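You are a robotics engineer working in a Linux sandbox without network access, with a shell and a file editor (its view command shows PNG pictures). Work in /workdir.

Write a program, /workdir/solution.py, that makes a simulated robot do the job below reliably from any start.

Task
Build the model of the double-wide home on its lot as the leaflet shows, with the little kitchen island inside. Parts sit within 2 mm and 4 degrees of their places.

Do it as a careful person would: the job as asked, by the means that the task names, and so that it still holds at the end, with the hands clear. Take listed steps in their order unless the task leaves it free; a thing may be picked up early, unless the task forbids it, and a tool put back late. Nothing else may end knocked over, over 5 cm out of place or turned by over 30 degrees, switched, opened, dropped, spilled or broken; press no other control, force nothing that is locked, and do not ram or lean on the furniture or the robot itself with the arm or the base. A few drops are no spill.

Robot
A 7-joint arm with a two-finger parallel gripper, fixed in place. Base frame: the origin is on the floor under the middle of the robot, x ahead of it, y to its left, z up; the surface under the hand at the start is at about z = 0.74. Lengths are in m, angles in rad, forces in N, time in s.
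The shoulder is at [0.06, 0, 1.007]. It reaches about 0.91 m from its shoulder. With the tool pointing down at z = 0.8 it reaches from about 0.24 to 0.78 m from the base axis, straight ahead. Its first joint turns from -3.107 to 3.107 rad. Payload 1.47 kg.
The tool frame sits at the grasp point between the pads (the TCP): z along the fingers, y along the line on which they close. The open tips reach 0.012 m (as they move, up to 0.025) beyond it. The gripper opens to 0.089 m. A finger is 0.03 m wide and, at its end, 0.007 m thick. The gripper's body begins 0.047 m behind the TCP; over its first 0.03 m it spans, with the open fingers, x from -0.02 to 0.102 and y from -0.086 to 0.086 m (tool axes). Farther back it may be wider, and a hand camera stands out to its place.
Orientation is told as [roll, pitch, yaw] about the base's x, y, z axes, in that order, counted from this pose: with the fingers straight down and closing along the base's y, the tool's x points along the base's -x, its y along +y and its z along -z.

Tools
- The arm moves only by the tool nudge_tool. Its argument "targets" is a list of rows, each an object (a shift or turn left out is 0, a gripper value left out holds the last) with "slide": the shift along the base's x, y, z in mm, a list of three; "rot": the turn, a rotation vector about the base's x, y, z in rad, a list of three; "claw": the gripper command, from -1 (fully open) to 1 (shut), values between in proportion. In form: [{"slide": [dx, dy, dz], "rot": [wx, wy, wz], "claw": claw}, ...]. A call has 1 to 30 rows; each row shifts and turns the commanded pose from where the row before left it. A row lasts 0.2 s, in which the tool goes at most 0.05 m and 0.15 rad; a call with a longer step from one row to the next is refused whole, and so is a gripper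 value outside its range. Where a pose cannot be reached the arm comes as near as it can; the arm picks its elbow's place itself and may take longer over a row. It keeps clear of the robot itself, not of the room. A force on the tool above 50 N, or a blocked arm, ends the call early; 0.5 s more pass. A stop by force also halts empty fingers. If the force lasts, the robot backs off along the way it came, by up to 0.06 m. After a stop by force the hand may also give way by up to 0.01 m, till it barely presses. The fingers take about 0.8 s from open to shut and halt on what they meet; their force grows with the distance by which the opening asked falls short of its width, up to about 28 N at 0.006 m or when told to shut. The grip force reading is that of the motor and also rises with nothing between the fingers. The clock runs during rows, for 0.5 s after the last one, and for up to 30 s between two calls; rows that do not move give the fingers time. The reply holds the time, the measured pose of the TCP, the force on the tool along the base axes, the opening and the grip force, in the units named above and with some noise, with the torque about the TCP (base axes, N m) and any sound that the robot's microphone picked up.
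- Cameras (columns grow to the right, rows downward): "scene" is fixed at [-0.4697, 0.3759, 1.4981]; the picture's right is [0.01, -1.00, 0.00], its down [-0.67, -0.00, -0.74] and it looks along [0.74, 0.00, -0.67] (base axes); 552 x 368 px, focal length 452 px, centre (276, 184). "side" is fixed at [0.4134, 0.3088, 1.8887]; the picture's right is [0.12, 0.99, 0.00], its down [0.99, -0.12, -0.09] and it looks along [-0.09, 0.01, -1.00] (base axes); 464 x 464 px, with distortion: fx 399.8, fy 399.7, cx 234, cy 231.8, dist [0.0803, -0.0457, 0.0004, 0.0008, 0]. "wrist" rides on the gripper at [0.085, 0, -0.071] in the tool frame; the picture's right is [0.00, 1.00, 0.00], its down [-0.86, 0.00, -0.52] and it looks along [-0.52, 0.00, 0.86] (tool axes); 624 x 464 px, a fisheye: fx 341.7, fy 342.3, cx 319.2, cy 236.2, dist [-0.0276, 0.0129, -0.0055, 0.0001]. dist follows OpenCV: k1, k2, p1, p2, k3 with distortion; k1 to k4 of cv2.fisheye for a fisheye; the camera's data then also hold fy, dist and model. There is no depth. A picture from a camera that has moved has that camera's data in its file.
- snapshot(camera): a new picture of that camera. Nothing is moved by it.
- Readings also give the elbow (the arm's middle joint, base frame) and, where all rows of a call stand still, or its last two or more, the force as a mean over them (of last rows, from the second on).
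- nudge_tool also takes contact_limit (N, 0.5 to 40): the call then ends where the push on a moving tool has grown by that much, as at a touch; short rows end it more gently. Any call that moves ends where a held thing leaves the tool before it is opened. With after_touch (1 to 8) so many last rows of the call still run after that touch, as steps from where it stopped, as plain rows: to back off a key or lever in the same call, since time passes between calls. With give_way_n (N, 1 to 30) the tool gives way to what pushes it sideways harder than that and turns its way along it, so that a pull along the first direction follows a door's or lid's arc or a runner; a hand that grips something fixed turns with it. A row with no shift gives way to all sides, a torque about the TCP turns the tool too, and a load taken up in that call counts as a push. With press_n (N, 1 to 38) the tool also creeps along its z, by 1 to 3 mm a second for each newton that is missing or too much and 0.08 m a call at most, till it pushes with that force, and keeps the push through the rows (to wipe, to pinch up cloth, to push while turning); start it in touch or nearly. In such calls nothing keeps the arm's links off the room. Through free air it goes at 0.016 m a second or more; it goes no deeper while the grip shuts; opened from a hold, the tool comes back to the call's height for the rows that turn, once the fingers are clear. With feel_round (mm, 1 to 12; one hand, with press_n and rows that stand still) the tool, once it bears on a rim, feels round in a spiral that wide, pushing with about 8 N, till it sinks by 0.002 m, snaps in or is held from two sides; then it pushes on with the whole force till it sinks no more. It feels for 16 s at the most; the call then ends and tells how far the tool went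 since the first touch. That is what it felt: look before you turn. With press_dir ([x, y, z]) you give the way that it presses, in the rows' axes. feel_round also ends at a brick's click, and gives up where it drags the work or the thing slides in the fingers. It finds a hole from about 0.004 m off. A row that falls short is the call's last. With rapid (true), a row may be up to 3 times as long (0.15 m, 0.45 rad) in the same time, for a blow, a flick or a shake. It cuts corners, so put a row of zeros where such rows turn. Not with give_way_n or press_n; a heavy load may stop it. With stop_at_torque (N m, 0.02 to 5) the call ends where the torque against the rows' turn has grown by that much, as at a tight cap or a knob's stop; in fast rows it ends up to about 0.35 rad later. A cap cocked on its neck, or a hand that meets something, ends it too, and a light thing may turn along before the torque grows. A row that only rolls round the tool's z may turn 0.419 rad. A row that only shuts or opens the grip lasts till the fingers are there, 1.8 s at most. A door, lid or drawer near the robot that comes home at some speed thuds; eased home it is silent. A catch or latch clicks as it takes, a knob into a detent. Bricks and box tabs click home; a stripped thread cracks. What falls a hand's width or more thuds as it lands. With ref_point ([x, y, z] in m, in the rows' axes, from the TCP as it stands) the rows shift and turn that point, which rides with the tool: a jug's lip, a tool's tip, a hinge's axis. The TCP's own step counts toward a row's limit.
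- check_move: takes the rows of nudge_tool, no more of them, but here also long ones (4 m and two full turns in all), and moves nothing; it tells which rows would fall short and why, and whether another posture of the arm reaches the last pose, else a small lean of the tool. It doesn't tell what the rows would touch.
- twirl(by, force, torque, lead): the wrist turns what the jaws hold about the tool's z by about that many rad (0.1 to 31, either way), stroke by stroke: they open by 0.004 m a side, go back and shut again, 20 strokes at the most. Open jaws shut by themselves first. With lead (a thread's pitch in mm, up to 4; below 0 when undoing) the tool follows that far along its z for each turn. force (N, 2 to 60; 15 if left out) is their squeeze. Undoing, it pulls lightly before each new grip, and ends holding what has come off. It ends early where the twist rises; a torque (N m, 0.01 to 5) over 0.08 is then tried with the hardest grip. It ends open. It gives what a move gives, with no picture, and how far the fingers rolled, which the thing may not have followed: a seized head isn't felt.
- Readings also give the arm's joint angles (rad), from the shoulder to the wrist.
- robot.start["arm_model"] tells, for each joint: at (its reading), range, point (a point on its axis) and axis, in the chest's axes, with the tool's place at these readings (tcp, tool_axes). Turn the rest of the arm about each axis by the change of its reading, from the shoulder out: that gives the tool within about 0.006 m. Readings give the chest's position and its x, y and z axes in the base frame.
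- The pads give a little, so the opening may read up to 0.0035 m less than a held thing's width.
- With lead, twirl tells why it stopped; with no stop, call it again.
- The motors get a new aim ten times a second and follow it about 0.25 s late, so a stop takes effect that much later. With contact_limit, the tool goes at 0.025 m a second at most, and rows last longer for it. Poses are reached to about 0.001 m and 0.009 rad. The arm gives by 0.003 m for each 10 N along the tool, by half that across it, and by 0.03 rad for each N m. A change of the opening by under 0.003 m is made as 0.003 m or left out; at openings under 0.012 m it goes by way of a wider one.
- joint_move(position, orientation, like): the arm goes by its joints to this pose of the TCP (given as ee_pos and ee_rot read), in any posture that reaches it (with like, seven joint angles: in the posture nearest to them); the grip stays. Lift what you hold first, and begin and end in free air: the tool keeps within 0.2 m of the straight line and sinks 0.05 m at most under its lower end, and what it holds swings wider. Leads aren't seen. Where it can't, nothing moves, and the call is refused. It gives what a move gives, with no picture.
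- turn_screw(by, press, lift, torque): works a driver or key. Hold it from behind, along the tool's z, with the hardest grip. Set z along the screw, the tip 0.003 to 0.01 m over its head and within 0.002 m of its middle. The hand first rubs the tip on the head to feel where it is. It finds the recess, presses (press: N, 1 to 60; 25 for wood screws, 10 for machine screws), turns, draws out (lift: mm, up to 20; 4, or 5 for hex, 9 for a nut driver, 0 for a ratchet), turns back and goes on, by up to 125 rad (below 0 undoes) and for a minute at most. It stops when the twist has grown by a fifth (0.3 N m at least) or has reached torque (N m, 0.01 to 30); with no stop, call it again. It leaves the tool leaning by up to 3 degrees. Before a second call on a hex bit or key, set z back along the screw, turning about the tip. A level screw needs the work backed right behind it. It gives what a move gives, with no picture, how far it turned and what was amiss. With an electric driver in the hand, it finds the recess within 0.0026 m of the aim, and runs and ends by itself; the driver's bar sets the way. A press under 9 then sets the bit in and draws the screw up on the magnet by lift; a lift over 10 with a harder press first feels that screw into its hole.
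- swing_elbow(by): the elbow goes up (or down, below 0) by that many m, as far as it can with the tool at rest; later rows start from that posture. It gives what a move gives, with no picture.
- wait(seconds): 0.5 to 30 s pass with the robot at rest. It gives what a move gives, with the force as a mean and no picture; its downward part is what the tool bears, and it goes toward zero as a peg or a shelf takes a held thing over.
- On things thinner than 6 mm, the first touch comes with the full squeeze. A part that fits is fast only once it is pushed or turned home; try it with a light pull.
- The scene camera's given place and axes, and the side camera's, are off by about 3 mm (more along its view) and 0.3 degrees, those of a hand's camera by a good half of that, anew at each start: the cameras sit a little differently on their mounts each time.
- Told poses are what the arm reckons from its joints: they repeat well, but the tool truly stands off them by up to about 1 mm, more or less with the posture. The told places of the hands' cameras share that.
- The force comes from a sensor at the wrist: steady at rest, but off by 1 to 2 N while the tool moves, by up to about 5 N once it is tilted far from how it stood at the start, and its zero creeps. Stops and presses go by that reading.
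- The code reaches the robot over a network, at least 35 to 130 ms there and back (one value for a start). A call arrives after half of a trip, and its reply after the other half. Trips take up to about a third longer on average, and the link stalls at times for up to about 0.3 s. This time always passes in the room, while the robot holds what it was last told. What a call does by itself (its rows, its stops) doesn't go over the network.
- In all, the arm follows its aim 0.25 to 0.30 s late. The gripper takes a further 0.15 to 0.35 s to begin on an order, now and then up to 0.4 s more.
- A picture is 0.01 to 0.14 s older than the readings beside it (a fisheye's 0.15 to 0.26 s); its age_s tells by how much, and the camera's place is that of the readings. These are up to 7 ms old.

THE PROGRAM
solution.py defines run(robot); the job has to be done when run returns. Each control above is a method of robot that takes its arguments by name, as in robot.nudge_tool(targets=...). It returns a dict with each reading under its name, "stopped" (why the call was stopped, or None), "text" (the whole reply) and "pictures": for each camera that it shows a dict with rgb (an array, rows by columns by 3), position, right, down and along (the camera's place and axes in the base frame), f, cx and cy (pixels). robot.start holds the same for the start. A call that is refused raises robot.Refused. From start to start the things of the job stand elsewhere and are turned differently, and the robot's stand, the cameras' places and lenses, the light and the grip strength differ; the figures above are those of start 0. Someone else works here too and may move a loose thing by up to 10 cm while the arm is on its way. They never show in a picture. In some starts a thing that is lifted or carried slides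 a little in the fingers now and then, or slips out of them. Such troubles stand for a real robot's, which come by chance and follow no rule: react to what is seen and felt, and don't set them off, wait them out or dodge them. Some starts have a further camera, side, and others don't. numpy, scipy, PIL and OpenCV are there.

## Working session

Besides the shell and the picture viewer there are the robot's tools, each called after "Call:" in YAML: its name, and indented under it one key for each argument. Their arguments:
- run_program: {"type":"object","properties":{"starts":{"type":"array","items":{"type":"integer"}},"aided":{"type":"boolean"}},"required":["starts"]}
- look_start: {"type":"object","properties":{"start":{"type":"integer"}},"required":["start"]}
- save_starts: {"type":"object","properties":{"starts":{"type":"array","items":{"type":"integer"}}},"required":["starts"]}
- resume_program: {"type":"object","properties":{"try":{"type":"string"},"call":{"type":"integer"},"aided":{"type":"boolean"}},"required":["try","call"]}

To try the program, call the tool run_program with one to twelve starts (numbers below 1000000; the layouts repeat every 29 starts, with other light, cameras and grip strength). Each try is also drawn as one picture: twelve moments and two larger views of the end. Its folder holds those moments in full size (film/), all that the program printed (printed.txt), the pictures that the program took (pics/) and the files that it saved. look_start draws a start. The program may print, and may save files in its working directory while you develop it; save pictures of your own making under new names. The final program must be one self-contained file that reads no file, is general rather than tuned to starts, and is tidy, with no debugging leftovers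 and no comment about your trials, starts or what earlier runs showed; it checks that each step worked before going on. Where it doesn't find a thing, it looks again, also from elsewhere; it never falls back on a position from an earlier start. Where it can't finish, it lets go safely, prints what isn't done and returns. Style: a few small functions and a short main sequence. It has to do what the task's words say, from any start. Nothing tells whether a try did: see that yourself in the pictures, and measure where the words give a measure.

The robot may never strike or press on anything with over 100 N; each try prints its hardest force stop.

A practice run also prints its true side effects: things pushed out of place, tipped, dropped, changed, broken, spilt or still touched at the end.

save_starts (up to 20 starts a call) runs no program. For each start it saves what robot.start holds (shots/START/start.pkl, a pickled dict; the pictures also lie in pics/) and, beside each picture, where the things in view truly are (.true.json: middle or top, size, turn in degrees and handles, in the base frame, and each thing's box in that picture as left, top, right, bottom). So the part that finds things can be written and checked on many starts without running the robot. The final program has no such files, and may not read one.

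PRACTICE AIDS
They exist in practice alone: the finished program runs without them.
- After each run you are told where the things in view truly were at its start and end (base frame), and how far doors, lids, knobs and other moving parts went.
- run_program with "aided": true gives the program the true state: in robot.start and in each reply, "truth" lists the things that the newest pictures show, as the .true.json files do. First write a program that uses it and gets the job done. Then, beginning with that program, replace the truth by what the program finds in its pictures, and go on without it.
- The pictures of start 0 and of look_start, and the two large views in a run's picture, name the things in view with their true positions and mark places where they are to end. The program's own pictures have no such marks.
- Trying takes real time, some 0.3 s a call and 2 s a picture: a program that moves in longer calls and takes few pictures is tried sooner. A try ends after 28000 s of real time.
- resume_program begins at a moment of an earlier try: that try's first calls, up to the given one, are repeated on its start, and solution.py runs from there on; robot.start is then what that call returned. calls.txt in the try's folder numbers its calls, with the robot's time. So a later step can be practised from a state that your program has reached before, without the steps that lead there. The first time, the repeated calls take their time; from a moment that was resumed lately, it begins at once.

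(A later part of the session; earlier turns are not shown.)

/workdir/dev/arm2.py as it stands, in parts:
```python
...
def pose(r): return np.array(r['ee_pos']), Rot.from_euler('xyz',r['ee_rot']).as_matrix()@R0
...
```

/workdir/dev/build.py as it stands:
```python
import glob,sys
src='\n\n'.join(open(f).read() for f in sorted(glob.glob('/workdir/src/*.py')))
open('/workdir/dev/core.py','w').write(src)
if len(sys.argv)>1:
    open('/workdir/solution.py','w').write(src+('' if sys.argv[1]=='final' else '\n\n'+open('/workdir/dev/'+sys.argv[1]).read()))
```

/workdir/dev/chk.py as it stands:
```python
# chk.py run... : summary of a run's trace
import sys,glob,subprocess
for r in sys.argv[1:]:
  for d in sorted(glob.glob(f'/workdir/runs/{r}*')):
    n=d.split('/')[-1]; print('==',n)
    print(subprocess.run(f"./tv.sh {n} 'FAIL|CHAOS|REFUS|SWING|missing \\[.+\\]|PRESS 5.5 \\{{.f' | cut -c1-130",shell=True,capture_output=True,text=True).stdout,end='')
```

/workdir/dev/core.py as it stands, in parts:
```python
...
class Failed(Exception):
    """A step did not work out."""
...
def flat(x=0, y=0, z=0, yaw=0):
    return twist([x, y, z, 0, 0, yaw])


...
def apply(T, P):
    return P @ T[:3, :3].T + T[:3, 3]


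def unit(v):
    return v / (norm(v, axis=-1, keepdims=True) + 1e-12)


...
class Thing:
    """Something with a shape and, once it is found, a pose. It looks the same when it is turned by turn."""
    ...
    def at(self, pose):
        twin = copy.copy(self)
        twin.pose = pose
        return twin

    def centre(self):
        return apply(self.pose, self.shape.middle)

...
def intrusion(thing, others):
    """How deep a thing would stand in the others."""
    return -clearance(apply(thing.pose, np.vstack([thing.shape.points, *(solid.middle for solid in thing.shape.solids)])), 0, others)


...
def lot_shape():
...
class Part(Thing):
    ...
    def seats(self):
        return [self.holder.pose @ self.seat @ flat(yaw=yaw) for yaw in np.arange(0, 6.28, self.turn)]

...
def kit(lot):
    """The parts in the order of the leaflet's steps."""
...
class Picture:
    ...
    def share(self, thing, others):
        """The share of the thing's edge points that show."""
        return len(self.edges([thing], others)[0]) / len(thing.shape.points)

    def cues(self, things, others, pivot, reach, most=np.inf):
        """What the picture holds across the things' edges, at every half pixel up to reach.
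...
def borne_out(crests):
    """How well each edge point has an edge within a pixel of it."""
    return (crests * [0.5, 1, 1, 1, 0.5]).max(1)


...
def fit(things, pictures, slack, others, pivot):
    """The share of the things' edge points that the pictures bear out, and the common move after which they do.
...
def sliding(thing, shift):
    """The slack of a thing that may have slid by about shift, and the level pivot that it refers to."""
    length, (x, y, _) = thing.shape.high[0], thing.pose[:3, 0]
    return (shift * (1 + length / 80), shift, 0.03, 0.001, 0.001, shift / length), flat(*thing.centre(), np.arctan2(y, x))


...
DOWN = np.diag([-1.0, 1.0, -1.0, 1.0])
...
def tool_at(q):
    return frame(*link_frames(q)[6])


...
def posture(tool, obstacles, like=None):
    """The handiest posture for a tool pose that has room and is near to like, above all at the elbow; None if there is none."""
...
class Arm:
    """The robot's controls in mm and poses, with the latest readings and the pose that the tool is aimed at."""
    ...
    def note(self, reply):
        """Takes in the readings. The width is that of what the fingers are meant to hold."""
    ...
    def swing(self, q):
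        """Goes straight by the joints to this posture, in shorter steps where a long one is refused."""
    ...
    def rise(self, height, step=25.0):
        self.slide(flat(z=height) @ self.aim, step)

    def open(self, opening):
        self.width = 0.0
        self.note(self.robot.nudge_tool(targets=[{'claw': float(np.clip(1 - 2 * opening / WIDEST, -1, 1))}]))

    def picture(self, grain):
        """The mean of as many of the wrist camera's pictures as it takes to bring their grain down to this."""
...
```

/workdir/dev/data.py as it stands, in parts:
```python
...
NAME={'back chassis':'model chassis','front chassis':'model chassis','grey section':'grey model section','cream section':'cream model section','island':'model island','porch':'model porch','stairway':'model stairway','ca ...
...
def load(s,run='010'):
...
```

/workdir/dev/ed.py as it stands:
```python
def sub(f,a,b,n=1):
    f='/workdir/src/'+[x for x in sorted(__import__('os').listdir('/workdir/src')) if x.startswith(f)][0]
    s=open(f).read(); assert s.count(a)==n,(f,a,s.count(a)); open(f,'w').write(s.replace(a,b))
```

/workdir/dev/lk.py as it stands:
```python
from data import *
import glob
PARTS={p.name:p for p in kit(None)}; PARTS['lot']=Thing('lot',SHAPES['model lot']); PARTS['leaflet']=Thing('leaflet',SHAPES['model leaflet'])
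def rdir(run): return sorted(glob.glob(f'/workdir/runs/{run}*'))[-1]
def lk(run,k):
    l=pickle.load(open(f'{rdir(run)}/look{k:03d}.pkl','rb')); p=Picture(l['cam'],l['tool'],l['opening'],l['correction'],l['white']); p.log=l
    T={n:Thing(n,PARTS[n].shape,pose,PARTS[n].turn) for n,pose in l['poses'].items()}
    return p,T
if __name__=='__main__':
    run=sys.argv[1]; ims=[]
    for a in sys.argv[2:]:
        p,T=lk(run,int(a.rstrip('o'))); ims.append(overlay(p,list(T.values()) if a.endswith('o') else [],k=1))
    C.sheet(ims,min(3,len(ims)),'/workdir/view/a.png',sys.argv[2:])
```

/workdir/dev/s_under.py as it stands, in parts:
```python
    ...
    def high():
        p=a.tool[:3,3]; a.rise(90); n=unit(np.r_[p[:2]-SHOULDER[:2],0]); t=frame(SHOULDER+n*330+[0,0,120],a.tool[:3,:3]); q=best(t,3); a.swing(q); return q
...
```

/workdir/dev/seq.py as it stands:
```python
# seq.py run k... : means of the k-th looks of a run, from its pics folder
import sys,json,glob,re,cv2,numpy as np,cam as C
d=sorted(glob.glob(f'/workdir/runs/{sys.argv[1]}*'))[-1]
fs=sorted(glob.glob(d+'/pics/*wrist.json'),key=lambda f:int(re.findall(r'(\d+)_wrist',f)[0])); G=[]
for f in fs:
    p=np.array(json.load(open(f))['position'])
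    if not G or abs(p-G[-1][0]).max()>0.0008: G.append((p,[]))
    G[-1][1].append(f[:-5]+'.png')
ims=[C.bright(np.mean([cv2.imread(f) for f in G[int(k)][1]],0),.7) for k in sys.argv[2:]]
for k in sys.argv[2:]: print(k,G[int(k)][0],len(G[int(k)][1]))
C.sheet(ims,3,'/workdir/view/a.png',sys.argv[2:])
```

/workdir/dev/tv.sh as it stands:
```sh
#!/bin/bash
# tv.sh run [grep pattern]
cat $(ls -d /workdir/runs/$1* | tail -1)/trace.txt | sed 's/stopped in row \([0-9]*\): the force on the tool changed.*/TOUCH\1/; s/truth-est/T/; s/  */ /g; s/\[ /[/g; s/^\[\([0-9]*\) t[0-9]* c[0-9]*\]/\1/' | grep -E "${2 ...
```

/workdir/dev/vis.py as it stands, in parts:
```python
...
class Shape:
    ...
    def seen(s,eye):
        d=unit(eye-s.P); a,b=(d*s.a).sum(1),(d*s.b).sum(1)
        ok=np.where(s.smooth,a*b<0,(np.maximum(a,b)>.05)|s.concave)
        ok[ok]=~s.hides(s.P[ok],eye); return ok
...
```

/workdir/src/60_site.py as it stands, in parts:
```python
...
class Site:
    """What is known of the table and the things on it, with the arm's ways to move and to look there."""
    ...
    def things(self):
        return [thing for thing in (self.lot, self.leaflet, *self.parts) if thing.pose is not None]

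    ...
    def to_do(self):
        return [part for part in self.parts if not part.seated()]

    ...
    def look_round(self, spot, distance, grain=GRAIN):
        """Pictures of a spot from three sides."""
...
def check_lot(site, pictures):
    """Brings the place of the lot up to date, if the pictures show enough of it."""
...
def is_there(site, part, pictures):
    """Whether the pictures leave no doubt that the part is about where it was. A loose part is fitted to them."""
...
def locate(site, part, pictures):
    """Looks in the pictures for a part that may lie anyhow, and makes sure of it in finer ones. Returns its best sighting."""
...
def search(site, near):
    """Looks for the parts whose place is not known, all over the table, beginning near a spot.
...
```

View /workdir/view/a.png

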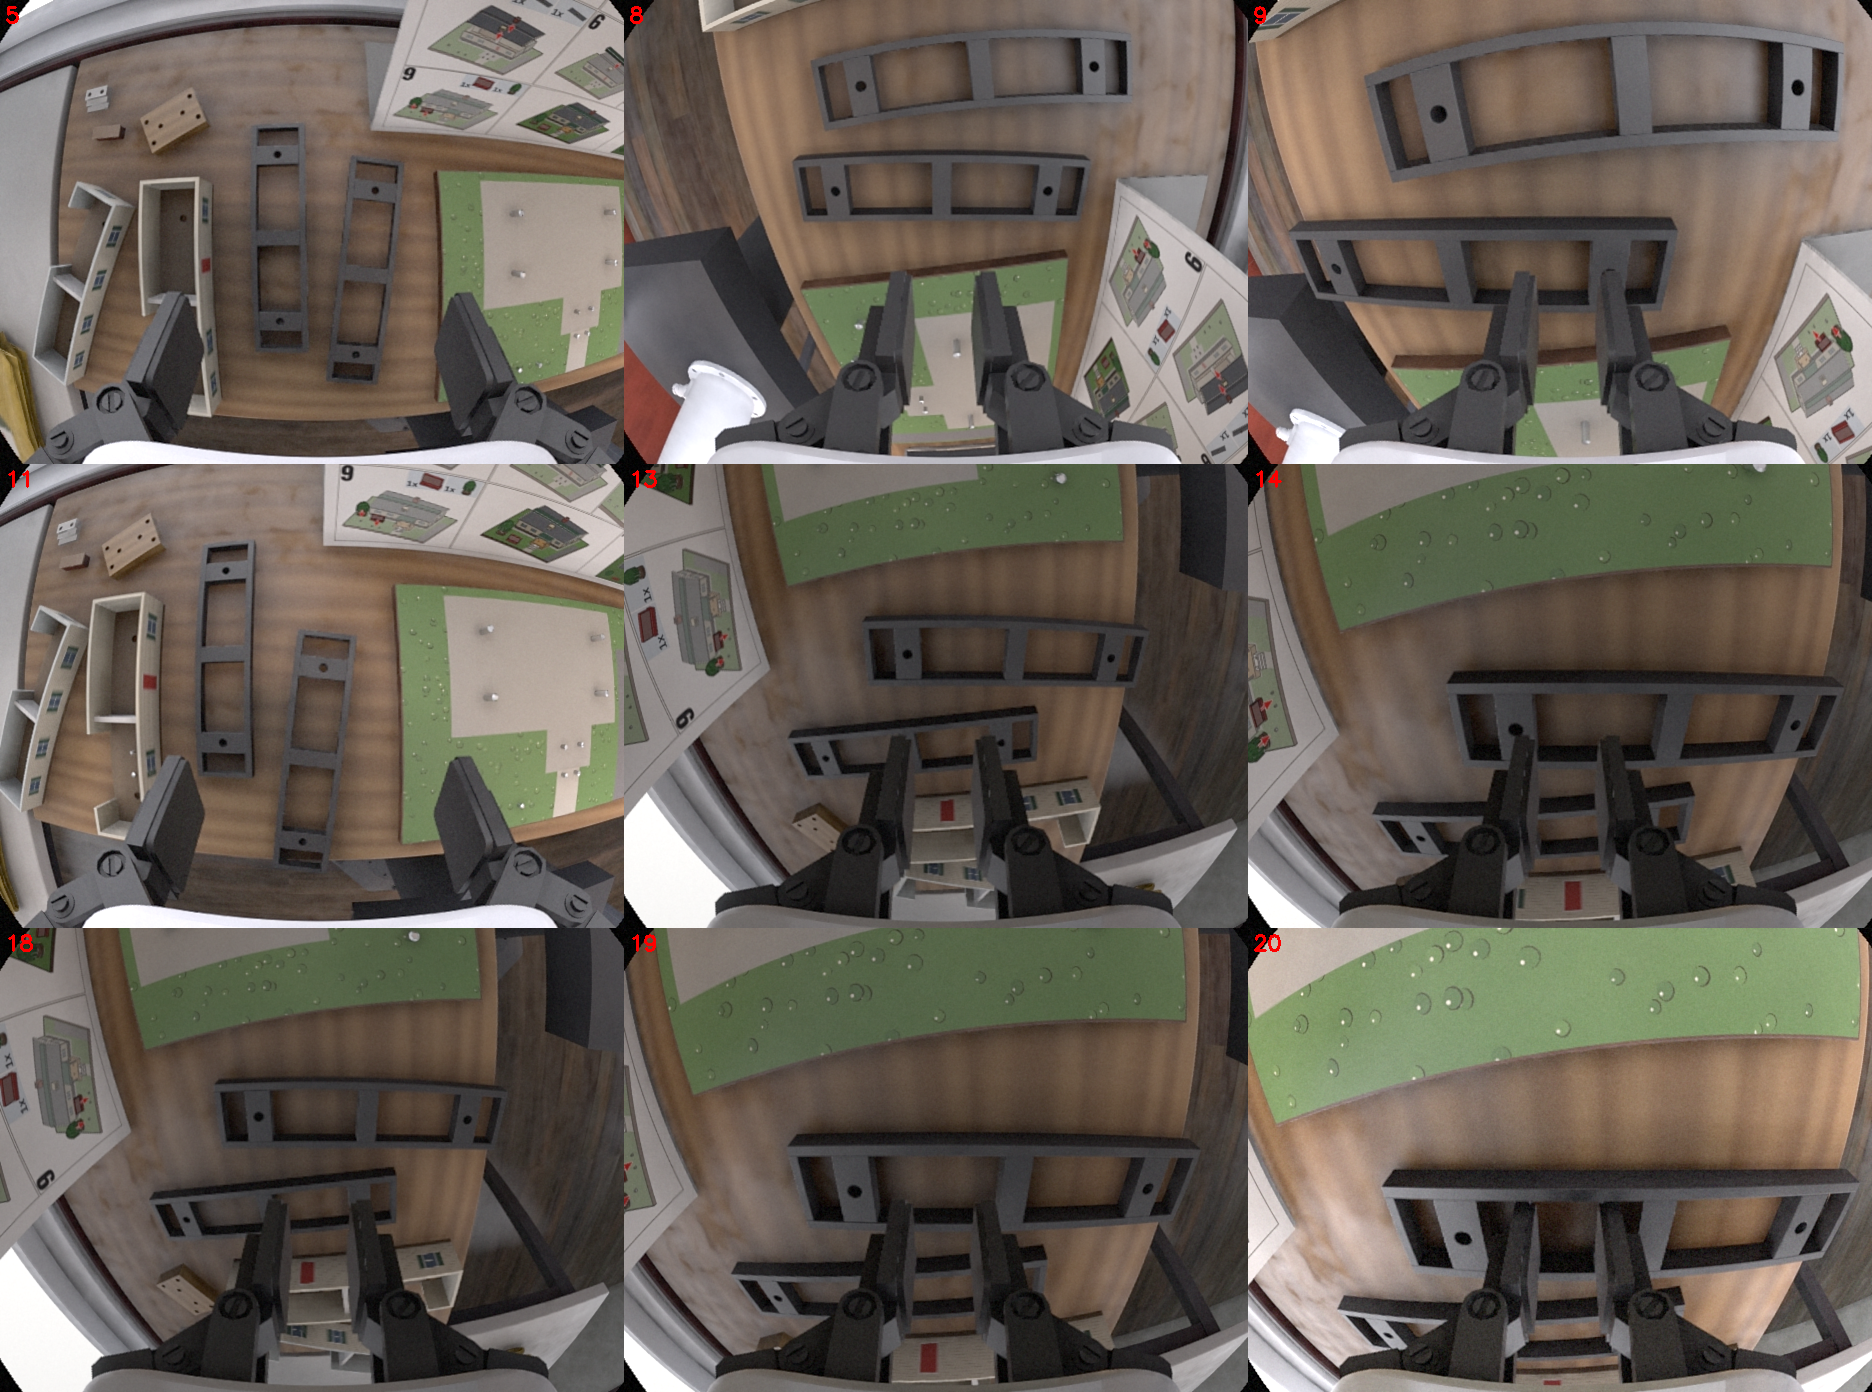

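```bash
cd /workdir/dev; export OMP_NUM_THREADS=1 OPENBLAS_NUM_THREADS=1; cat > i3.py <<'EOF'
from lk import *
import os
def cross(t,p,K):
    levers,_,crests=p.cues([t],K,t.pose,1)
    if not len(levers): return 0.5,0
    w=unit(levers[:,:3])[:,0]**2
    return (w@borne_out(crests)+1.5)/(w.sum()+3),w.sum()
rng=np.random.default_rng(int(sys.argv[1])); R=[]
for d in sorted(glob.glob('/workdir/runs/02[2-8]*')+glob.glob('/workdir/runs/03[1-5]*'))[int(sys.argv[1])::2]:
    fs=sorted(glob.glob(d+'/look*.pkl')); run=os.path.basename(d)
    for k in rng.permutation(np.arange(7,max(len(fs),8)))[:26]:
        if k>=len(fs): continue
        try: p,T=lk(run,k)
        except Exception: continue
        l=p.log
        if l['held'] or not l['truth']: continue
        K=list(T.values())
        for n,t in T.items():
            if n in('lot','leaflet') or n in l['built'] or norm(p.pose[:3,3]-t.centre())>330 or p.share(t,K)<0.1: continue
            c=[x for x in l['truth'] if x['name']==NAME.get(n,n)]
            if not c or min(norm(1000*np.array(x['centre'])-apply(t.pose,(t.shape.low+t.shape.high)/2)) for x in c)>6: continue
            O=[x for x in K if x is not t]
            for sh in (0,rng.choice([-1,1])*rng.uniform(15,max(20,0.9*t.shape.high[0]))):
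                u=t.at(t.pose@flat(x=sh)); sl,pv=sliding(u,2); s,m=fit([u],[p],sl,O,pv); u.pose=m@u.pose
                R.append((n,run,k,sh,norm(u.centre()-t.centre()),p.share(t,K),s,*cross(u,p,O)))
pickle.dump(R,open(f'i3_{sys.argv[1]}.pkl','wb'))
EOF
(timeout 560 python3 i3.py 0 & timeout 560 python3 i3.py 1; wait); python3 - <<'EOF'
import pickle,numpy as np
np.set_printoptions(precision=2,suppress=True,linewidth=170)
R=sum((pickle.load(open(f'/workdir/dev/i3_{k}.pkl','rb')) for k in (0,1)),[])
for n in sorted({r[0] for r in R}):
    t=np.array([r[4:] for r in R if r[0]==n and r[3]==0]); f=np.array([r[4:] for r in R if r[0]==n and r[3]!=0 and r[4]>9])
    print(f'{n:14} true {len(t)} sup',np.percentile(t[:,2],[0,2,10,50]),'cross',np.percentile(t[:,3],[0,2,10,50]),f'| false {len(f)} pass {np.mean(f[:,2]>.35):.2f} cross',np.percentile(f[:,3],[50,90,98]))
t=np.array([r[4:] for r in R if r[3]==0]); f=np.array([r[4:] for r in R if r[3]!=0 and r[4]>9])
for th in (0,.2,.25,.3,.35,.4): print(th,'false alarms',np.mean((t[:,2]<.35)|(t[:,3]<th)).round(4),'missed',np.mean((f[:,2]>.35)&(f[:,3]>th)).round(3))
EOF
```

```text
back chassis   true 47 sup [0.65 0.77 0.8  0.85] cross [0.66 0.68 0.73 0.81] | false 47 pass 1.00 cross [0.3 0.4 0.5]
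canopy         true 77 sup [0.53 0.6  0.68 0.78] cross [0.5  0.56 0.66 0.79] | false 69 pass 0.25 cross [0.14 0.31 0.39]
chimney roof   true 54 sup [0.75 0.77 0.81 0.88] cross [0.68 0.72 0.75 0.84] | false 54 pass 1.00 cross [0.13 0.21 0.27]
cooler roof    true 142 sup [0.68 0.76 0.81 0.88] cross [0.34 0.45 0.61 0.81] | false 141 pass 0.98 cross [0.15 0.28 0.39]
cream section  true 137 sup [0.62 0.68 0.78 0.87] cross [0.48 0.61 0.74 0.85] | false 137 pass 0.81 cross [0.17 0.34 0.51]
front chassis  true 92 sup [0.69 0.72 0.76 0.82] cross [0.58 0.63 0.67 0.79] | false 92 pass 0.97 cross [0.3  0.38 0.48]
grey section   true 58 sup [0.63 0.72 0.76 0.85] cross [0.54 0.69 0.75 0.84] | false 57 pass 0.70 cross [0.16 0.37 0.5 ]
island         true 137 sup [0.54 0.58 0.7  0.8 ] cross [0.41 0.52 0.61 0.73] | false 137 pass 0.70 cross [0.13 0.26 0.46]
porch          true 231 sup [0.46 0.65 0.73 0.84] cross [0.38 0.56 0.72 0.85] | false 230 pass 0.50 cross [0.14 0.33 0.5 ]
ridge cap      true 112 sup [0.66 0.7  0.77 0.86] cross [0.42 0.5  0.5  0.78] | false 112 pass 0.99 cross [0.2 0.5 0.5]
sign           true 157 sup [0.35 0.57 0.67 0.78] cross [0.39 0.48 0.58 0.72] | false 156 pass 0.85 cross [0.2  0.31 0.5 ]
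stairway       true 243 sup [0.25 0.62 0.69 0.8 ] cross [0.33 0.54 0.64 0.79] | false 241 pass 0.33 cross [0.18 0.32 0.5 ]
tree           true 131 sup [0.47 0.57 0.62 0.68] cross [0.47 0.5  0.6  0.7 ] | false 121 pass 0.02 cross [0.17 0.29 0.35]
0 false alarms 0.0012 missed 0.646
0.2 false alarms 0.0012 missed 0.314
0.25 false alarms 0.0012 missed 0.194
0.3 false alarms 0.0012 missed 0.122
0.35 false alarms 0.0025 missed 0.07
0.4 false alarms 0.0043 missed 0.038
```

```bash
cd /workdir/dev; export OMP_NUM_THREADS=1 OPENBLAS_NUM_THREADS=1; cp -r ../src src_v4; python3 - <<'EOF'
from ed import sub
sub('30', '''def guess(levers, crests, slack, offset, size=400):''', '''def lengthwise(thing, picture, others):
    """How well the picture bears out those edges of a thing that would show a shift along its length."""
    levers, _, crests = picture.cues([thing], others, thing.pose, 1)
    weights = unit(levers[:, :3])[:, 0] ** 2
    return (weights @ borne_out(crests) + 1.5) / (weights.sum() + 3)


def guess(levers, crests, slack, offset, size=400):''')
sub('60', '''    part.pose = move @ part.pose if support > 0.35 else part.pose
    return support > 0.35
''', '''    seen = part.at(move @ part.pose)
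    if min(support, lengthwise(seen, pictures[k], [thing for thing in site.things() if thing is not part])) < 0.37:
        return False
    part.pose = seen.pose
    return True
''')
sub('60', '''    def neighbours(self, part, radius=130):''', '''    def topmost(self):
        """The parts that are built in and have no other resting on them."""
        built = self.built()[1:]
        return [part for part in built
                if not any(other.centre()[2] > part.centre()[2] + 3 and intrusion(other, [part]) > -1.5 for other in built)]

    def neighbours(self, part, radius=130):''')
sub('60', '''    """Checks all that is round a spot, and finds the parts that are not where they were."""
    pictures = site.look_round(spot, 270)
    check_lot(site, pictures)
    doubted = {part: None for part in site.parts if part.pose is None}
    doubted.update({part: part.pose for part in site.parts if part.pose is not None and not is_there(site, part, pictures)})
''', '''    """Checks all that is round a spot, and finds the parts that are not where they were.

    A part may only be hidden by another, so the missing ones are looked for first and the built ones are checked last.
    """
    pictures = site.look_round(spot, 270)
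    check_lot(site, pictures)
    doubted = {part: None for part in site.parts if part.pose is None}
    doubted.update({part: part.pose for part in site.to_do() if part.pose is not None and not is_there(site, part, pictures)})
''')
sub('60', '''            locate(site, part, pictures)
    search(site, spot)''', '''            locate(site, part, pictures)
    search(site, spot)
    for part in reversed(site.topmost()):
        if all(other.pose is not None for other in site.parts) and not is_there(site, part, pictures):
            locate(site, part, pictures)
            search(site, spot)''')
sub('70', '''    if move.goal is None:
        raise Failed('there is no way to grip it')''', '''    if move.goal is None:
        locate(site, part, site.look_round(part.centre(), 270))
        raise Failed('there is no way to grip it')''')
EOF
python3 build.py w_log.py; cat > i4.py <<'EOF'
from data import *
S=Site.__new__(Site); S.lot=Thing('lot',lot_shape(),flat(400,0,740,0.3)); S.parts=kit(S.lot)
for p in S.parts:
    p.pose=p.seats()[0]; print(p.name,'->',[x.name for x in S.topmost()])
EOF
python3 i4.py; sed -n '/^def take_stock/,$p' ../src/60_site.py
```

```text
back chassis -> ['back chassis']
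front chassis -> ['back chassis', 'front chassis']
grey section -> ['back chassis', 'front chassis', 'grey section']
cream section -> ['back chassis', 'front chassis', 'grey section', 'cream section']
island -> ['back chassis', 'front chassis', 'grey section', 'cream section', 'island']
chimney roof -> ['back chassis', 'front chassis', 'island', 'chimney roof']
cooler roof -> ['back chassis', 'front chassis', 'island', 'chimney roof', 'cooler roof']
ridge cap -> ['back chassis', 'front chassis', 'island', 'ridge cap']
porch -> ['back chassis', 'front chassis', 'island', 'ridge cap']
stairway -> ['back chassis', 'front chassis', 'island', 'ridge cap', 'stairway']
canopy -> ['back chassis', 'front chassis', 'island', 'ridge cap', 'stairway', 'canopy']
sign -> ['back chassis', 'front chassis', 'island', 'ridge cap', 'stairway', 'canopy', 'sign']
tree -> ['back chassis', 'front chassis', 'island', 'ridge cap', 'stairway', 'canopy', 'sign', 'tree']
def take_stock(site, spot):
    """Checks all that is round a spot, and finds the parts that are not where they were.

    A part may only be hidden by another, so the missing ones are looked for first and the built ones are checked last.
    """
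    pictures = site.look_round(spot, 270)
    check_lot(site, pictures)
    doubted = {part: None for part in site.parts if part.pose is None}
    doubted.update({part: part.pose for part in site.to_do() if part.pose is not None and not is_there(site, part, pictures)})
    for part in doubted:
        part.pose = None
    for part, pose in doubted.items():
        part.pose = pose
        if pose is None or not is_there(site, part, pictures):
            locate(site, part, pictures)
    search(site, spot)
    for part in reversed(site.topmost()):
        if all(other.pose is not None for other in site.parts) and not is_there(site, part, pictures):
            locate(site, part, pictures)
            search(site, spot)
```

```bash
cd /workdir/dev; export OMP_NUM_THREADS=1 OPENBLAS_NUM_THREADS=1; python3 - <<'EOF'
from ed import sub
sub('60', "intrusion(other, [part]) > -1.5 for other in built)]", "intrusion(part, [other]) > -1 for other in built)]")
EOF
python3 build.py w_log.py; python3 i4.py
```

```text
back chassis -> ['back chassis']
front chassis -> ['back chassis', 'front chassis']
grey section -> ['front chassis', 'grey section']
cream section -> ['grey section', 'cream section']
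island -> ['grey section', 'cream section', 'island']
chimney roof -> ['island', 'chimney roof']
cooler roof -> ['island', 'chimney roof', 'cooler roof']
ridge cap -> ['island', 'ridge cap']
porch -> ['island', 'ridge cap', 'porch']
stairway -> ['island', 'ridge cap', 'porch', 'stairway']
canopy -> ['island', 'ridge cap', 'stairway', 'canopy']
sign -> ['island', 'ridge cap', 'stairway', 'canopy', 'sign']
tree -> ['island', 'ridge cap', 'stairway', 'canopy', 'sign', 'tree']
```

Call:
run_program:
  starts: [1003,1021]
  aided: true

```text
start 1003: the program ran to its end; ended at 1724 s after 935 calls; force stops 0; side effects: model canopy on the floor; picture: runs/039_start1003/film.png
truly, at the start (base frame, m): model lot middle [0.433, 0.033, 0.755], turned -88.0 degrees; model chassis middle [0.474, 0.233, 0.746], turned -4.0 degrees; model chassis middle [0.466, 0.316, 0.746], turned 3.0 degrees; cream model section middle [0.434, 0.415, 0.76], turned -8.0 degrees; grey model section middle [0.5, 0.582, 0.76], turned 97.0 degrees; model island middle [0.651, 0.507, 0.746], turned -19.0 degrees; cooler roof middle [0.462, -0.178, 0.755], turned -2.0 degrees; chimney roof middle [0.468, -0.258, 0.758], turned 0.0 degrees; ridge cap middle [0.495, -0.369, 0.752], turned 32.0 degrees; model porch middle [0.414, 0.584, 0.748], turned -88.0 degrees; model stairway middle [0.599, 0.338, 0.746], turned 63.0 degrees; porch canopy middle [0.638, -0.389, 0.768], turned 50.0 degrees; model tree middle [0.664, -0.302, 0.778], turned -16.0 degrees; yard sign middle [0.671, -0.204, 0.758], turned 72.0 degrees; model leaflet middle [0.638, 0.092, 0.89], turned -90.0 degrees; wide window middle [0.756, 0.1, 1.085], slid to -0.0 (shut 0.0, open 0.3)
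truly, at the end (base frame, m): model lot middle [0.433, 0.033, 0.755], turned -88.0 degrees; model chassis middle [0.5, 0.035, 0.758], turned 92.0 degrees; model chassis middle [0.446, 0.033, 0.758], turned 92.0 degrees; cream model section middle [0.445, 0.034, 0.784], turned -88.0 degrees; grey model section middle [0.5, 0.035, 0.784], turned 92.0 degrees; model island middle [0.444, 0.073, 0.775], turned 92.0 degrees; cooler roof middle [0.443, 0.034, 0.813], turned -88.0 degrees; chimney roof middle [0.503, 0.035, 0.816], turned 92.0 degrees; ridge cap middle [0.474, 0.035, 0.819], turned 92.0 degrees; model porch middle [0.398, 0.002, 0.76], turned 92.0 degrees; model stairway middle [0.365, 0.001, 0.758], turned -88.0 degrees; porch canopy middle [0.087, -0.339, 0.028], turned -124.0 degrees; model tree middle [0.664, -0.302, 0.778], turned -16.0 degrees; yard sign middle [0.671, -0.204, 0.758], turned 72.0 degrees; model leaflet middle [0.638, 0.092, 0.89], turned -90.0 degrees; wide window middle [0.756, 0.1, 1.085], slid to -0.0 (shut 0.0, open 0.3)
truly, parts that move: wide window slides from 0 (shut) to 300 (open) mm: -0 at the start, -0 to -0 on the way, -0 at the end
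canopy: it slipped out of the fingers
canopy: it is nowhere to be seen
canopy: it is nowhere to be seen
Not built in: canopy, sign, tree

start 1021: the program ran to its end; ended at 928 s after 900 calls; force stops 0; side effects: none; picture: runs/039_start1021/film.png
truly, at the start (base frame, m): model lot middle [0.382, 0.045, 0.755], turned -88.0 degrees; model chassis middle [0.394, 0.257, 0.746], turned -6.0 degrees; model chassis middle [0.425, 0.33, 0.746], turned 1.0 degrees; cream model section middle [0.372, 0.417, 0.76], turned 0.0 degrees; grey model section middle [0.375, 0.537, 0.76], turned -26.0 degrees; model island middle [0.531, 0.509, 0.746], turned -93.0 degrees; cooler roof middle [0.4, -0.165, 0.755], turned 0.0 degrees; chimney roof middle [0.395, -0.25, 0.758], turned 5.0 degrees; ridge cap middle [0.379, -0.331, 0.752], turned 177.0 degrees; model porch middle [0.532, 0.43, 0.748], turned -64.0 degrees; model stairway middle [0.573, 0.532, 0.746], turned -89.0 degrees; porch canopy middle [0.591, -0.213, 0.768], turned -174.0 degrees; model tree middle [0.589, -0.302, 0.778], turned 165.0 degrees; yard sign middle [0.527, -0.341, 0.758], turned -36.0 degrees; model leaflet middle [0.567, 0.041, 0.89], turned -90.0 degrees; wide window middle [0.706, 0.1, 1.085], slid to -0.0 (shut 0.0, open 0.3)
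truly, at the end (base frame, m): model lot middle [0.382, 0.045, 0.755], turned -88.0 degrees; model chassis middle [0.45, 0.048, 0.758], turned 92.0 degrees; model chassis middle [0.395, 0.046, 0.758], turned 92.0 degrees; cream model section middle [0.394, 0.046, 0.784], turned -88.0 degrees; grey model section middle [0.45, 0.048, 0.784], turned 92.0 degrees; model island middle [0.392, 0.086, 0.775], turned -88.0 degrees; cooler roof middle [0.392, 0.046, 0.813], turned -88.0 degrees; chimney roof middle [0.452, 0.048, 0.816], turned 92.0 degrees; ridge cap middle [0.422, 0.047, 0.819], turned 92.0 degrees; model porch middle [0.347, 0.014, 0.76], turned -87.0 degrees; model stairway middle [0.315, 0.012, 0.758], turned -87.0 degrees; porch canopy middle [0.346, 0.014, 0.78], turned -87.0 degrees; model tree middle [0.313, 0.148, 0.79], turned -95.0 degrees; yard sign middle [0.295, 0.087, 0.77], turned -88.0 degrees; model leaflet middle [0.567, 0.041, 0.89], turned -90.0 degrees; wide window middle [0.706, 0.1, 1.085], slid to -0.0 (shut 0.0, open 0.3)
truly, parts that move: wide window slides from 0 (shut) to 300 (open) mm: -0 at the start, -0 to -0 on the way, -0 at the end
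porch: it is not seen to sit in its seat
stairway: it slipped out of the fingers
```

```bash
cd /workdir/dev; python3 chk.py 039; ./tv.sh 039_start1003 'check_seat [a-z]|SIGHT' | cut -c1-140; ./tv.sh 039_start1021 'check_seat [a-z]|SIGHT' | cut -c1-140
```

```text
== 039_start1003
440 FAILED it slipped out of the fingers
623 STOCKED ['canopy'] missing ['canopy']
623 FAILED it is nowhere to be seen
769 STOCKED ['canopy'] missing ['canopy']
769 FAILED it is nowhere to be seen
933 STOCKED ['canopy'] missing ['canopy']
== 039_start1021
204 PRESS 5.5 {'feel_round': 4} from 5.1 to 0.1 [-0.5 -0.5]
538 FAILED it is not seen to sit in its seat
618 FAILED it slipped out of the fingers
618 SWING off [0.84 1.08 0.02 0.65 -0.15 1.3 0.87] [0.88 0.55 0.02 1.48 -0.1 0.97 0.53] [0.86 0.74 0.02 1.18 -0.11 1.08 0.65]
618 SWING off [0.84 1.08 0.02 0.65 -0.15 1.3 0.87] [0.92 0.03 0.02 2.31 -0.04 0.64 0.19] [0.86 0.74 0.02 1.18 -0.11 1.08 0.65]
863 PRESS 5.5 {'feel_round': 4} from 6.8 to 1.0 [0.8 -0.9]
66 fit:check_seat back chassis+0 0.86 sh0.61 [-0.4 -0.2 -0.2] [-1. -1. -3.] T [0.4 -1.1 0.3] yaw -0.6 tilt 0/0
102 fit:check_seat front chassis+0 0.81 sh0.60 [0. -0.5 -0.1] [2. -2. 3.] T [-0.1 -1.4 0. ] yaw 0.1 tilt 0/0
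138 fit:check_seat grey section+0 0.83 sh0.58 [-0.4 0.2 0. ] [-1. -0. -4.] T [0. -1.5 0.4] yaw -0.5 tilt 0/0
173 fit:check_seat cream section+0 0.85 sh0.43 [-0.6 0.3 0.1] [3. -0. 1.] T [0.2 -1.3 0.3] yaw 0.2 tilt 0/0
211 fit:check_seat island+0 0.82 sh0.42 [0.1 -0.2 -0.5] [36. 5. 3.] T [0.4 -1.2 0.2] yaw -0.0 tilt 0/2
246 fit:check_seat chimney roof+0 0.86 sh0.26 [0.5 -0.5 -0. ] [-4. 1. 1.] T [-0. -1.1 0.4] yaw 0.3 tilt 0/0
281 fit:check_seat cooler roof+0 0.89 sh0.40 [-0.5 -0.3 0.1] [-4. 1. -0.] T [0.3 -0.6 -0.5] yaw 0.2 tilt 0/0
319 fit:check_seat ridge cap+0 0.89 sh0.19 [-0.4 0.6 -0.3] [-5. 2. -2.] T [0.8 -1.1 0.5] yaw 0.3 tilt 0/0
355 fit:check_seat porch+0 0.83 sh0.22 [-0.2 -0.3 -0.6] [9. 3. -2.] T [0.2 -0.6 -0. ] yaw 0.3 tilt 0/1
421 fit:check_seat stairway+0 0.74 sh0.34 [-0.4 0.3 -0. ] [-11. 4. -1.] T [0.1 -1.2 0.4] yaw 0.3 tilt 0/1
452 SIGHT canopy 0.02 T [-360.4 -294.1 -758.1] yaw -35.9 tilt 180/89
464 SIGHT canopy -0.02 T [-312.5 -346.6 -750.1] yaw -36.2 tilt 180/2
476 SIGHT canopy 0.12 T [-576.8 -232.2 -737.6] yaw 62.7 tilt 180/150
488 SIGHT canopy 0.04 T [-355.7 -291.4 -763.8] yaw 54.4 tilt 180/86
503 SIGHT canopy 0.14 T [-223.7 133.7 -739.3] yaw -23.5 tilt 180/90
519 SIGHT canopy 0.02 T [-300.9 -442.1 -769.5] yaw -40.5 tilt 180/96
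533 SIGHT canopy 0.15 T [-425.9 241.8 -739.8] yaw -46.5 tilt 180/109
549 SIGHT canopy 0.13 T [-409.4 275.9 -742.8] yaw -25.0 tilt 180/171
562 SIGHT canopy 0.00 T [-312.4 -334. -752.6] yaw -34.0 tilt 180/1
580 SIGHT canopy 0.12 T [-563. -924.5 -752. ] yaw 83.3 tilt 180/153
594 SIGHT canopy 0.15 T [-238.6 -1015.3 -744.5] yaw 47.8 tilt 180/116
612 SIGHT canopy 0.14 T [-226.1 -1021.1 -725.7] yaw -18.8 tilt 180/100
623 SIGHT canopy 0.08 T [-622.8 -751.9 -734.1] yaw 50.8 tilt 180/136
635 SIGHT canopy 0.10 T [-666. -709.9 -728.3] yaw 11.5 tilt 180/119
646 SIGHT canopy 0.11 T [-573.5 -900.4 -735.1] yaw -34.4 tilt 180/68
657 SIGHT canopy 0.14 T [-240.5 -1015.7 -742. ] yaw -19.2 tilt 180/125
676 SIGHT canopy 0.14 T [-561.3 -933.7 -737.6] yaw 59.4 tilt 180/140
689 SIGHT canopy 0.00 T [-310.6 -340.7 -753.4] yaw -33.6 tilt 180/3
706 SIGHT canopy 0.08 T [-324.2 -454.3 -751.2] yaw -31.1 tilt 180/45
719 SIGHT canopy 0.07 T [-350.6 -446.8 -767.5] yaw 53.9 tilt 180/105
734 SIGHT canopy 0.10 T [-655.4 -40.8 -745.4] yaw -48.8 tilt 180/143
746 SIGHT canopy 0.00 T [-358.7 -301.9 -756. ] yaw -35.1 tilt 180/102
757 SIGHT canopy 0.12 T [-574.4 39.5 -736.2] yaw -33.2 tilt 180/67
769 SIGHT canopy 0.14 T [-232.8 216.1 -738.3] yaw 46.5 tilt 180/78
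782 SIGHT canopy 0.14 T [-394.6 255.7 -746.9] yaw -67.8 tilt 180/115
795 SIGHT canopy 0.15 T [-235.8 213.5 -740.4] yaw 0.0 tilt 180/87
806 SIGHT canopy 0.11 T [-571.9 41.2 -740.7] yaw -50.4 tilt 180/67
817 SIGHT canopy -0.01 T [-307.9 -344.5 -751.5] yaw -35.6 tilt 180/8
829 SIGHT canopy 0.10 T [-616.8 -76.9 -743.4] yaw -44.8 tilt 180/145
841 SIGHT canopy 0.07 T [-343.6 -288.3 -749.6] yaw -27.6 tilt 180/83
857 SIGHT canopy 0.02 T [-350.6 -445.5 -772.9] yaw -73.4 tilt 180/117
872 SIGHT canopy 0.01 T [-310.4 -339.9 -753.5] yaw -33.0 tilt 180/5
890 SIGHT canopy 0.13 T [-560.8 -933.2 -740.6] yaw 53.8 tilt 180/134
904 SIGHT canopy 0.16 T [-231.4 -1026.4 -725.8] yaw -20.6 tilt 180/88
922 SIGHT canopy 0.12 T [-226.9 -1019.9 -729. ] yaw -17.3 tilt 180/99
933 SIGHT canopy 0.10 T [-567.1 -953. -743.3] yaw 64.1 tilt 180/110
104 fit:check_seat back chassis+0 0.83 sh0.59 [0.4 -0.1 -0.1] [2. -0. -0.] T [-0. -0.4 0.1] yaw -0.2 tilt 0/0
159 fit:check_seat front chassis+0 0.86 sh0.60 [-0. 0.2 -0.2] [-0. -2. -3.] T [0. 0.4 0.2] yaw 0.0 tilt 0/0
212 fit:check_seat grey section+0 0.85 sh0.58 [0.2 -0.1 -0. ] [-0. -2. 3.] T [0.1 -0.5 -0.1] yaw -0.2 tilt 0/0
264 fit:check_seat cream section+0 0.83 sh0.43 [-0.1 0.6 -0. ] [3. -1. 2.] T [0.4 0.1 -0. ] yaw -0.3 tilt 0/0
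315 fit:check_seat island+0 0.85 sh0.42 [0.4 0.3 -0.5] [-29. 0. -2.] T [0.1 -0.2 -0.3] yaw -0.1 tilt 0/2
372 fit:check_seat chimney roof+0 0.80 sh0.41 [0.2 -0.4 0. ] [1. -1. 1.] T [0.8 -0.7 -0.1] yaw -0.2 tilt 0/0
425 fit:check_seat cooler roof+0 0.89 sh0.40 [0.5 0.2 0.2] [-4. 1. 2.] T [-0. -0.3 -0.8] yaw -0.3 tilt 0/0
488 fit:check_seat ridge cap+0 0.91 sh0.15 [1. -0.7 0.8] [3. -2. -1.] T [-0.2 -1.6 -0.1] yaw -0.3 tilt 0/0
538 fit:check_seat porch+0 0.89 sh0.13 [-0. -2.8 -2.3] [-0. 1. -1.] T [-2.4 -0.3 1.6] yaw -0.4 tilt 0/0
567 SIGHT porch 0.63 T [0.6 -0.3 0.6] yaw -0.2 tilt 0/1
596 SIGHT porch 0.63 T [0.7 -0.5 0.3] yaw -0.3 tilt 0/0
637 SIGHT stairway 0.56 T [0.1 -0.7 0.9] yaw -0.7 tilt 0/2
663 SIGHT stairway 0.61 T [0.2 -0.7 0.3] yaw -0.4 tilt 0/1
709 fit:check_seat stairway+0 0.75 sh0.34 [0.1 0.6 -0.4] [8. 1. 3.] T [0.1 -0.6 -0.1] yaw 0.4 tilt 0/1
762 fit:check_seat canopy+0 0.90 sh0.04 [-0.1 0.3 -0.2] [-10. 2. 2.] T [-0.9 0.1 0.1] yaw 0.6 tilt 0/1
814 fit:check_seat sign+0 0.80 sh0.55 [-0.1 -0.2 -0.4] [6. 1. -2.] T [0.8 0.2 0.4] yaw -0.5 tilt 0/0
870 fit:check_seat tree+0 0.67 sh0.12 [0.8 -0. 0.8] [8. -8. -2.] T [0.7 -0.1 -0.9] yaw -7.4 tilt 0/1
```

```bash
cd /workdir/dev; ./tv.sh 039_start1003 | sed -n '/PLAN canopy/,/^452/p' | cut -c1-170; sed -n 432,443p /workdir/runs/039_start1003/calls.txt; python3 seq.py 039_start1003 0 >/dev/null; python3 - <<'EOF'
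import json,glob,re
d='/workdir/runs/039_start1003'
fs=sorted(glob.glob(d+'/pics/*wrist.json'),key=lambda f:int(re.findall(r'(\d+)_wrist',f)[0]))
print(len(fs))
EOF
```

```text
421 PLAN canopy 0.9 w55.4 at [-0. -4. 57.8] lean 0/0 skew [0. -0. -0.] head 90 to [0. -0. 1.] [397. 3. 752.]
423 nudge [0 0 0] -0.47 -> [355.7 0.7 876.3] F [-0.3 0.1 -0.4] op 65.2 
428 look 82 sight 
428 fit:is_there tree+0 0.72 sh0.10 [0.1 -0.9 -0. ] [-0. -0. 31.] T [0.2 -0.9 -0.8] yaw 3.7 tilt 0/0
431 look 83 sight 
431 fit:is_there canopy+0 0.80 sh0.10 [0.1 1.1 -0. ] [-0. 0. -4.] T [0.2 -0.3 0. ] yaw -0.3 tilt 0/0
434 look 84 sight 
434 fit:is_there canopy+0 0.68 sh0.11 [0.3 0.6 -0. ] [-1. 0. -2.] T [-0.1 0.3 0. ] yaw -0.2 tilt 0/0
436 nudge [0 0 0] 1.0 -> [635.3 -385.7 797.8] F [-0.3 0.1 -0.2] op 56.0 
437 PICKED miss [-0.5 -0. 0.3] op 0.6000000000000014
440 joint_move the held thing left the tool; the commanded pose is now the measured one
440 heard: thud
440 FAILED it slipped out of the fingers
441 nudge [0 0 0] -1.0 -> [400.6 -165.1 921.2] F [0.1 0.3 -0.3] op 88.8 
441 heard: thud, thud
441 STOCK
444 look 85 look_at 
447 look 86 look_at 
452 look 87 look_at 
432 630.9 s nudge_tool
433 632.0 s wait
434 632.0 s snapshot
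435 632.9 s nudge_tool
436 634.8 s nudge_tool
437 636.0 s nudge_tool
438 637.7 s nudge_tool
439 639.8 s joint_move
440 641.6 s joint_move
441 643.4 s nudge_tool
442 645.8 s joint_move
443 646.9 s wait
219
```

```bash
cd /workdir/dev; python3 - <<'EOF'
# where slips happened and where the parts came to lie, over all logged runs
import glob,re,os,pickle,numpy as np
from data import *
for d in sorted(glob.glob('/workdir/runs/0[23]*')):
    if not os.path.exists(d+'/trace.txt'): continue
    L=open(d+'/trace.txt').read().split('\n')
    for i,l in enumerate(L):
        if 'FAILED it slipped' in l and not any('CHAOS' in x for x in L[max(i-4,0):i]):
            pk=max(j for j in range(i) if 'PICKED' in L[j]) if any('PICKED' in x for x in L[:i]) else i
            name=[x for x in L[:i] if ' PLAN ' in x][-1].split('PLAN ')[1][:12]
            f=lambda s:np.array([float(x) for x in re.search(r'-> \[([^\]]*)\]',s).group(1).split()])
            at=f(next(x for x in L[i:] if '->' in x)); p0=f([x for x in L[:pk+1] if '->' in x][-1])
            lk_=[x for x in L[i:] if ' look ' in x]
            if not lk_: continue
            k=int(lk_[0].split(' look ')[1].split()[0])
            try: st=pickle.load(open(f'{d}/look{k:03d}.pkl','rb')); T=inv(st['table'])
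            except Exception: continue
            S=[x for x in L[i:] if 'SIGHT' in x]
            how=[x for x in L[max(i-3,0):i] if 'left the tool' in x or 'stopped' in x]
            print(d[14:],name.ljust(12),'calls since pick',int(l.split()[0][1:])-int(L[pk].split()[0][1:]),'from',apply(T,p0).round()[:2],'at',apply(T,at).round(),'jo' if any('joint_move' in x for x in how) else 'nu' if how else '-')
EOF
```

```text
020_start101 cream sectio calls since pick 0 from [-352. -177.] at [-352. -178.  140.] nu
023_start127 cooler roof  calls since pick 43 from [ 325. -168.] at [ 212. -181.   64.] nu
023_start127 sign 0.8 w42 calls since pick 4 from [ 237. -180.] at [ 207. -209.  149.] jo
023_start127 sign 1.2 w42 calls since pick 2 from [ 212. -210.] at [ 212. -210.  148.] jo
023_start127 sign 1.4 w5. calls since pick 1 from [ 211. -208.] at [ 212. -209.  146.] nu
024_start142 cream sectio calls since pick 1 from [-373. -182.] at [-373. -182.  155.] nu
024_start142 cooler roof  calls since pick 37 from [ 332. -193.] at [ 208. -199.   63.] nu
024_start143 sign 1.7 w5. calls since pick 1 from [404. -12.] at [405. -12. 142.] nu
025_start117 back chassis calls since pick 3 from [-214. -166.] at [-100. -177.  152.] jo
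025_start118 back chassis calls since pick 20 from [-198. -192.] at [ -12. -140.   61.] nu
025_start118 back chassis calls since pick 1 from [  -8. -132.] at [  -7. -132.  145.] nu
025_start125 grey section calls since pick 1 from [-508.  -93.] at [-509.  -94.  153.] nu
025_start125 cooler roof  calls since pick 2 from [ 205. -188.] at [ 200. -203.  166.] jo
025_start126 front chassi calls since pick 37 from [-205. -175.] at [-277. -207.   44.] nu
025_start126 chimney roof calls since pick 1 from [ 327. -185.] at [ 327. -185.  149.] nu
028_start131 front chassi calls since pick 1 from [-275. -190.] at [-275. -191.  104.] nu
028_start131 cream sectio calls since pick 1 from [-344. -196.] at [-343. -195.  152.] nu
028_start131 canopy 0.9 w calls since pick 1 from [258. -43.] at [258. -43. 176.] nu
028_start135 island 1.9 w calls since pick 20 from [-441. -243.] at [-441. -238.  175.] nu
028_start135 chimney roof calls since pick 20 from [-361. -157.] at [-360. -158.  199.] nu
028_start135 sign 3.4 w5. calls since pick 3 from [241. -44.] at [ 192. -241.  162.] jo
031_start135 ridge cap 1. calls since pick 1 from [ 366. -213.] at [ 365. -213.  159.] nu
032_start137 cooler roof  calls since pick 1 from [ 307. -168.] at [ 308. -168.  168.] nu
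032_start227 island 2.0 w calls since pick 2 from [-322. -220.] at [-281. -216.  146.] jo
033_start293 front chassi calls since pick 1 from [-204. -199.] at [-204. -199.  146.] nu
033_start293 cream sectio calls since pick 1 from [-399. -177.] at [-400. -177.  140.] nu
033_start294 island 2.0 w calls since pick 12 from [-239. -201.] at [ -42. -184.   99.] nu
033_start294 porch 2.1 w5 calls since pick 3 from [-364.  -32.] at [-223. -225.  157.] jo
033_start308 back chassis calls since pick 1 from [-206. -201.] at [-205. -201.  146.] nu
033_start308 porch 1.9 w5 calls since pick 2 from [-267. -208.] at [-230. -230.  146.] jo
033_start308 canopy 1.7 w calls since pick 1 from [223. -18.] at [224. -17. 158.] nu
033_start308 canopy 7.7 w calls since pick 2 from [336. -15.] at [309. -58. 188.] jo
033_start316 front chassi calls since pick 1 from [-286. -184.] at [-286. -185.  146.] nu
034_start308 chimney roof calls since pick 1 from [ 299. -211.] at [ 299. -211.  166.] nu
034_start308 ridge cap 1. calls since pick 5 from [ 388. -180.] at [ 206. -242.  163.] jo
034_start308 stairway 2.8 calls since pick 1 from [-308. -261.] at [-307. -261.  140.] nu
034_start313 island 2.1 w calls since pick 1 from [-408.  -16.] at [-409.  -16.  145.] nu
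039_start1003 canopy 0.9 w calls since pick 3 from [421.  -4.] at [ 200. -238.  181.] jo
039_start1021 stairway 2.8 calls since pick 2 from [-486.    6.] at [-475.  -46.  167.] jo
```

```bash
cd /workdir/dev; cat > w_tmp.py <<'EOF'
def run(robot):
    arm=Arm(robot); arm.rise(max(1100-arm.tool[2,3],0))
    q=posture(flat(400,0,1100)@DOWN,[]); arm.swing(q)
    t=robot.wait(seconds=0.5)['time']
    for d in (0.02,-0.04,0.07,-0.1,0.15,-0.2,0.3,-0.5,0.8):
        q=arm.q+[d,0,0,0,0,0,0]; T=tool_at(q)
        r=robot.joint_move(position=(T[:3,3]/1000).tolist(),orientation=Rotation.from_matrix((T@DOWN)[:3,:3]).as_euler('xyz').tolist(),like=q.tolist())
        arm.note(r); print(d,round(abs(d)*340),'mm',round(r['time']-t,2)); t=r['time']
EOF
python3 build.py w_tmp.py
```

```text
(no output)
```

Call:
run_program:
  starts: [3]
  aided: true

```text
start 3: the program ran to its end; ended at 13 s after 12 calls; force stops 0; side effects: none; picture: runs/040_start3/film.png
truly, at the start (base frame, m): model lot middle [0.353, 0.287, 0.755], turned -45.0 degrees; model chassis middle [0.199, 0.422, 0.746], turned 47.0 degrees; model chassis middle [0.108, 0.479, 0.746], turned 45.0 degrees; cream model section middle [0.078, 0.577, 0.76], turned 50.0 degrees; grey model section middle [-0.021, 0.64, 0.76], turned 53.0 degrees; model island middle [0.142, 0.737, 0.746], turned -142.0 degrees; cooler roof middle [0.479, 0.138, 0.755], turned 47.0 degrees; chimney roof middle [0.573, 0.051, 0.758], turned 44.0 degrees; ridge cap middle [0.613, -0.011, 0.752], turned -140.0 degrees; model porch middle [0.228, 0.683, 0.748], turned -87.0 degrees; model stairway middle [0.265, 0.627, 0.746], turned -45.0 degrees; porch canopy middle [0.641, 0.261, 0.768], turned -42.0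 degrees; model tree middle [0.682, 0.166, 0.778], turned -8.0 degrees; yard sign middle [0.713, 0.231, 0.758], turned 157.0 degrees; model leaflet middle [0.454, 0.441, 0.89], turned -46.0 degrees; wide window middle [0.535, 0.535, 1.085], slid to -0.0 (shut 0.0, open 0.3)
truly, at the end (base frame, m): model lot middle [0.353, 0.287, 0.755], turned -45.0 degrees; model chassis middle [0.199, 0.422, 0.746], turned 47.0 degrees; model chassis middle [0.108, 0.479, 0.746], turned 45.0 degrees; cream model section middle [0.078, 0.577, 0.76], turned 50.0 degrees; grey model section middle [-0.021, 0.64, 0.76], turned 53.0 degrees; model island middle [0.142, 0.737, 0.746], turned -142.0 degrees; cooler roof middle [0.479, 0.138, 0.755], turned 47.0 degrees; chimney roof middle [0.573, 0.051, 0.758], turned 44.0 degrees; ridge cap middle [0.613, -0.011, 0.752], turned -140.0 degrees; model porch middle [0.228, 0.683, 0.748], turned -87.0 degrees; model stairway middle [0.265, 0.627, 0.746], turned -45.0 degrees; porch canopy middle [0.641, 0.261, 0.768], turned -42.0 degrees; model tree middle [0.682, 0.166, 0.778], turned -8.0 degrees; yard sign middle [0.713, 0.231, 0.758], turned 157.0 degrees; model leaflet middle [0.454, 0.441, 0.89], turned -46.0 degrees; wide window middle [0.535, 0.535, 1.085], slid to -0.0 (shut 0.0, open 0.3)
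truly, parts that move: wide window slides from 0 (shut) to 300 (open) mm: -0 at the start, -0 to -0 on the way, -0 at the end
0.02 7 mm 0.9
-0.04 14 mm 0.8
0.07 24 mm 0.9
-0.1 34 mm 1.0
0.15 51 mm 1.0
-0.2 68 mm 1.0
0.3 102 mm 1.1
-0.5 170 mm 1.6
0.8 272 mm 1.8
```

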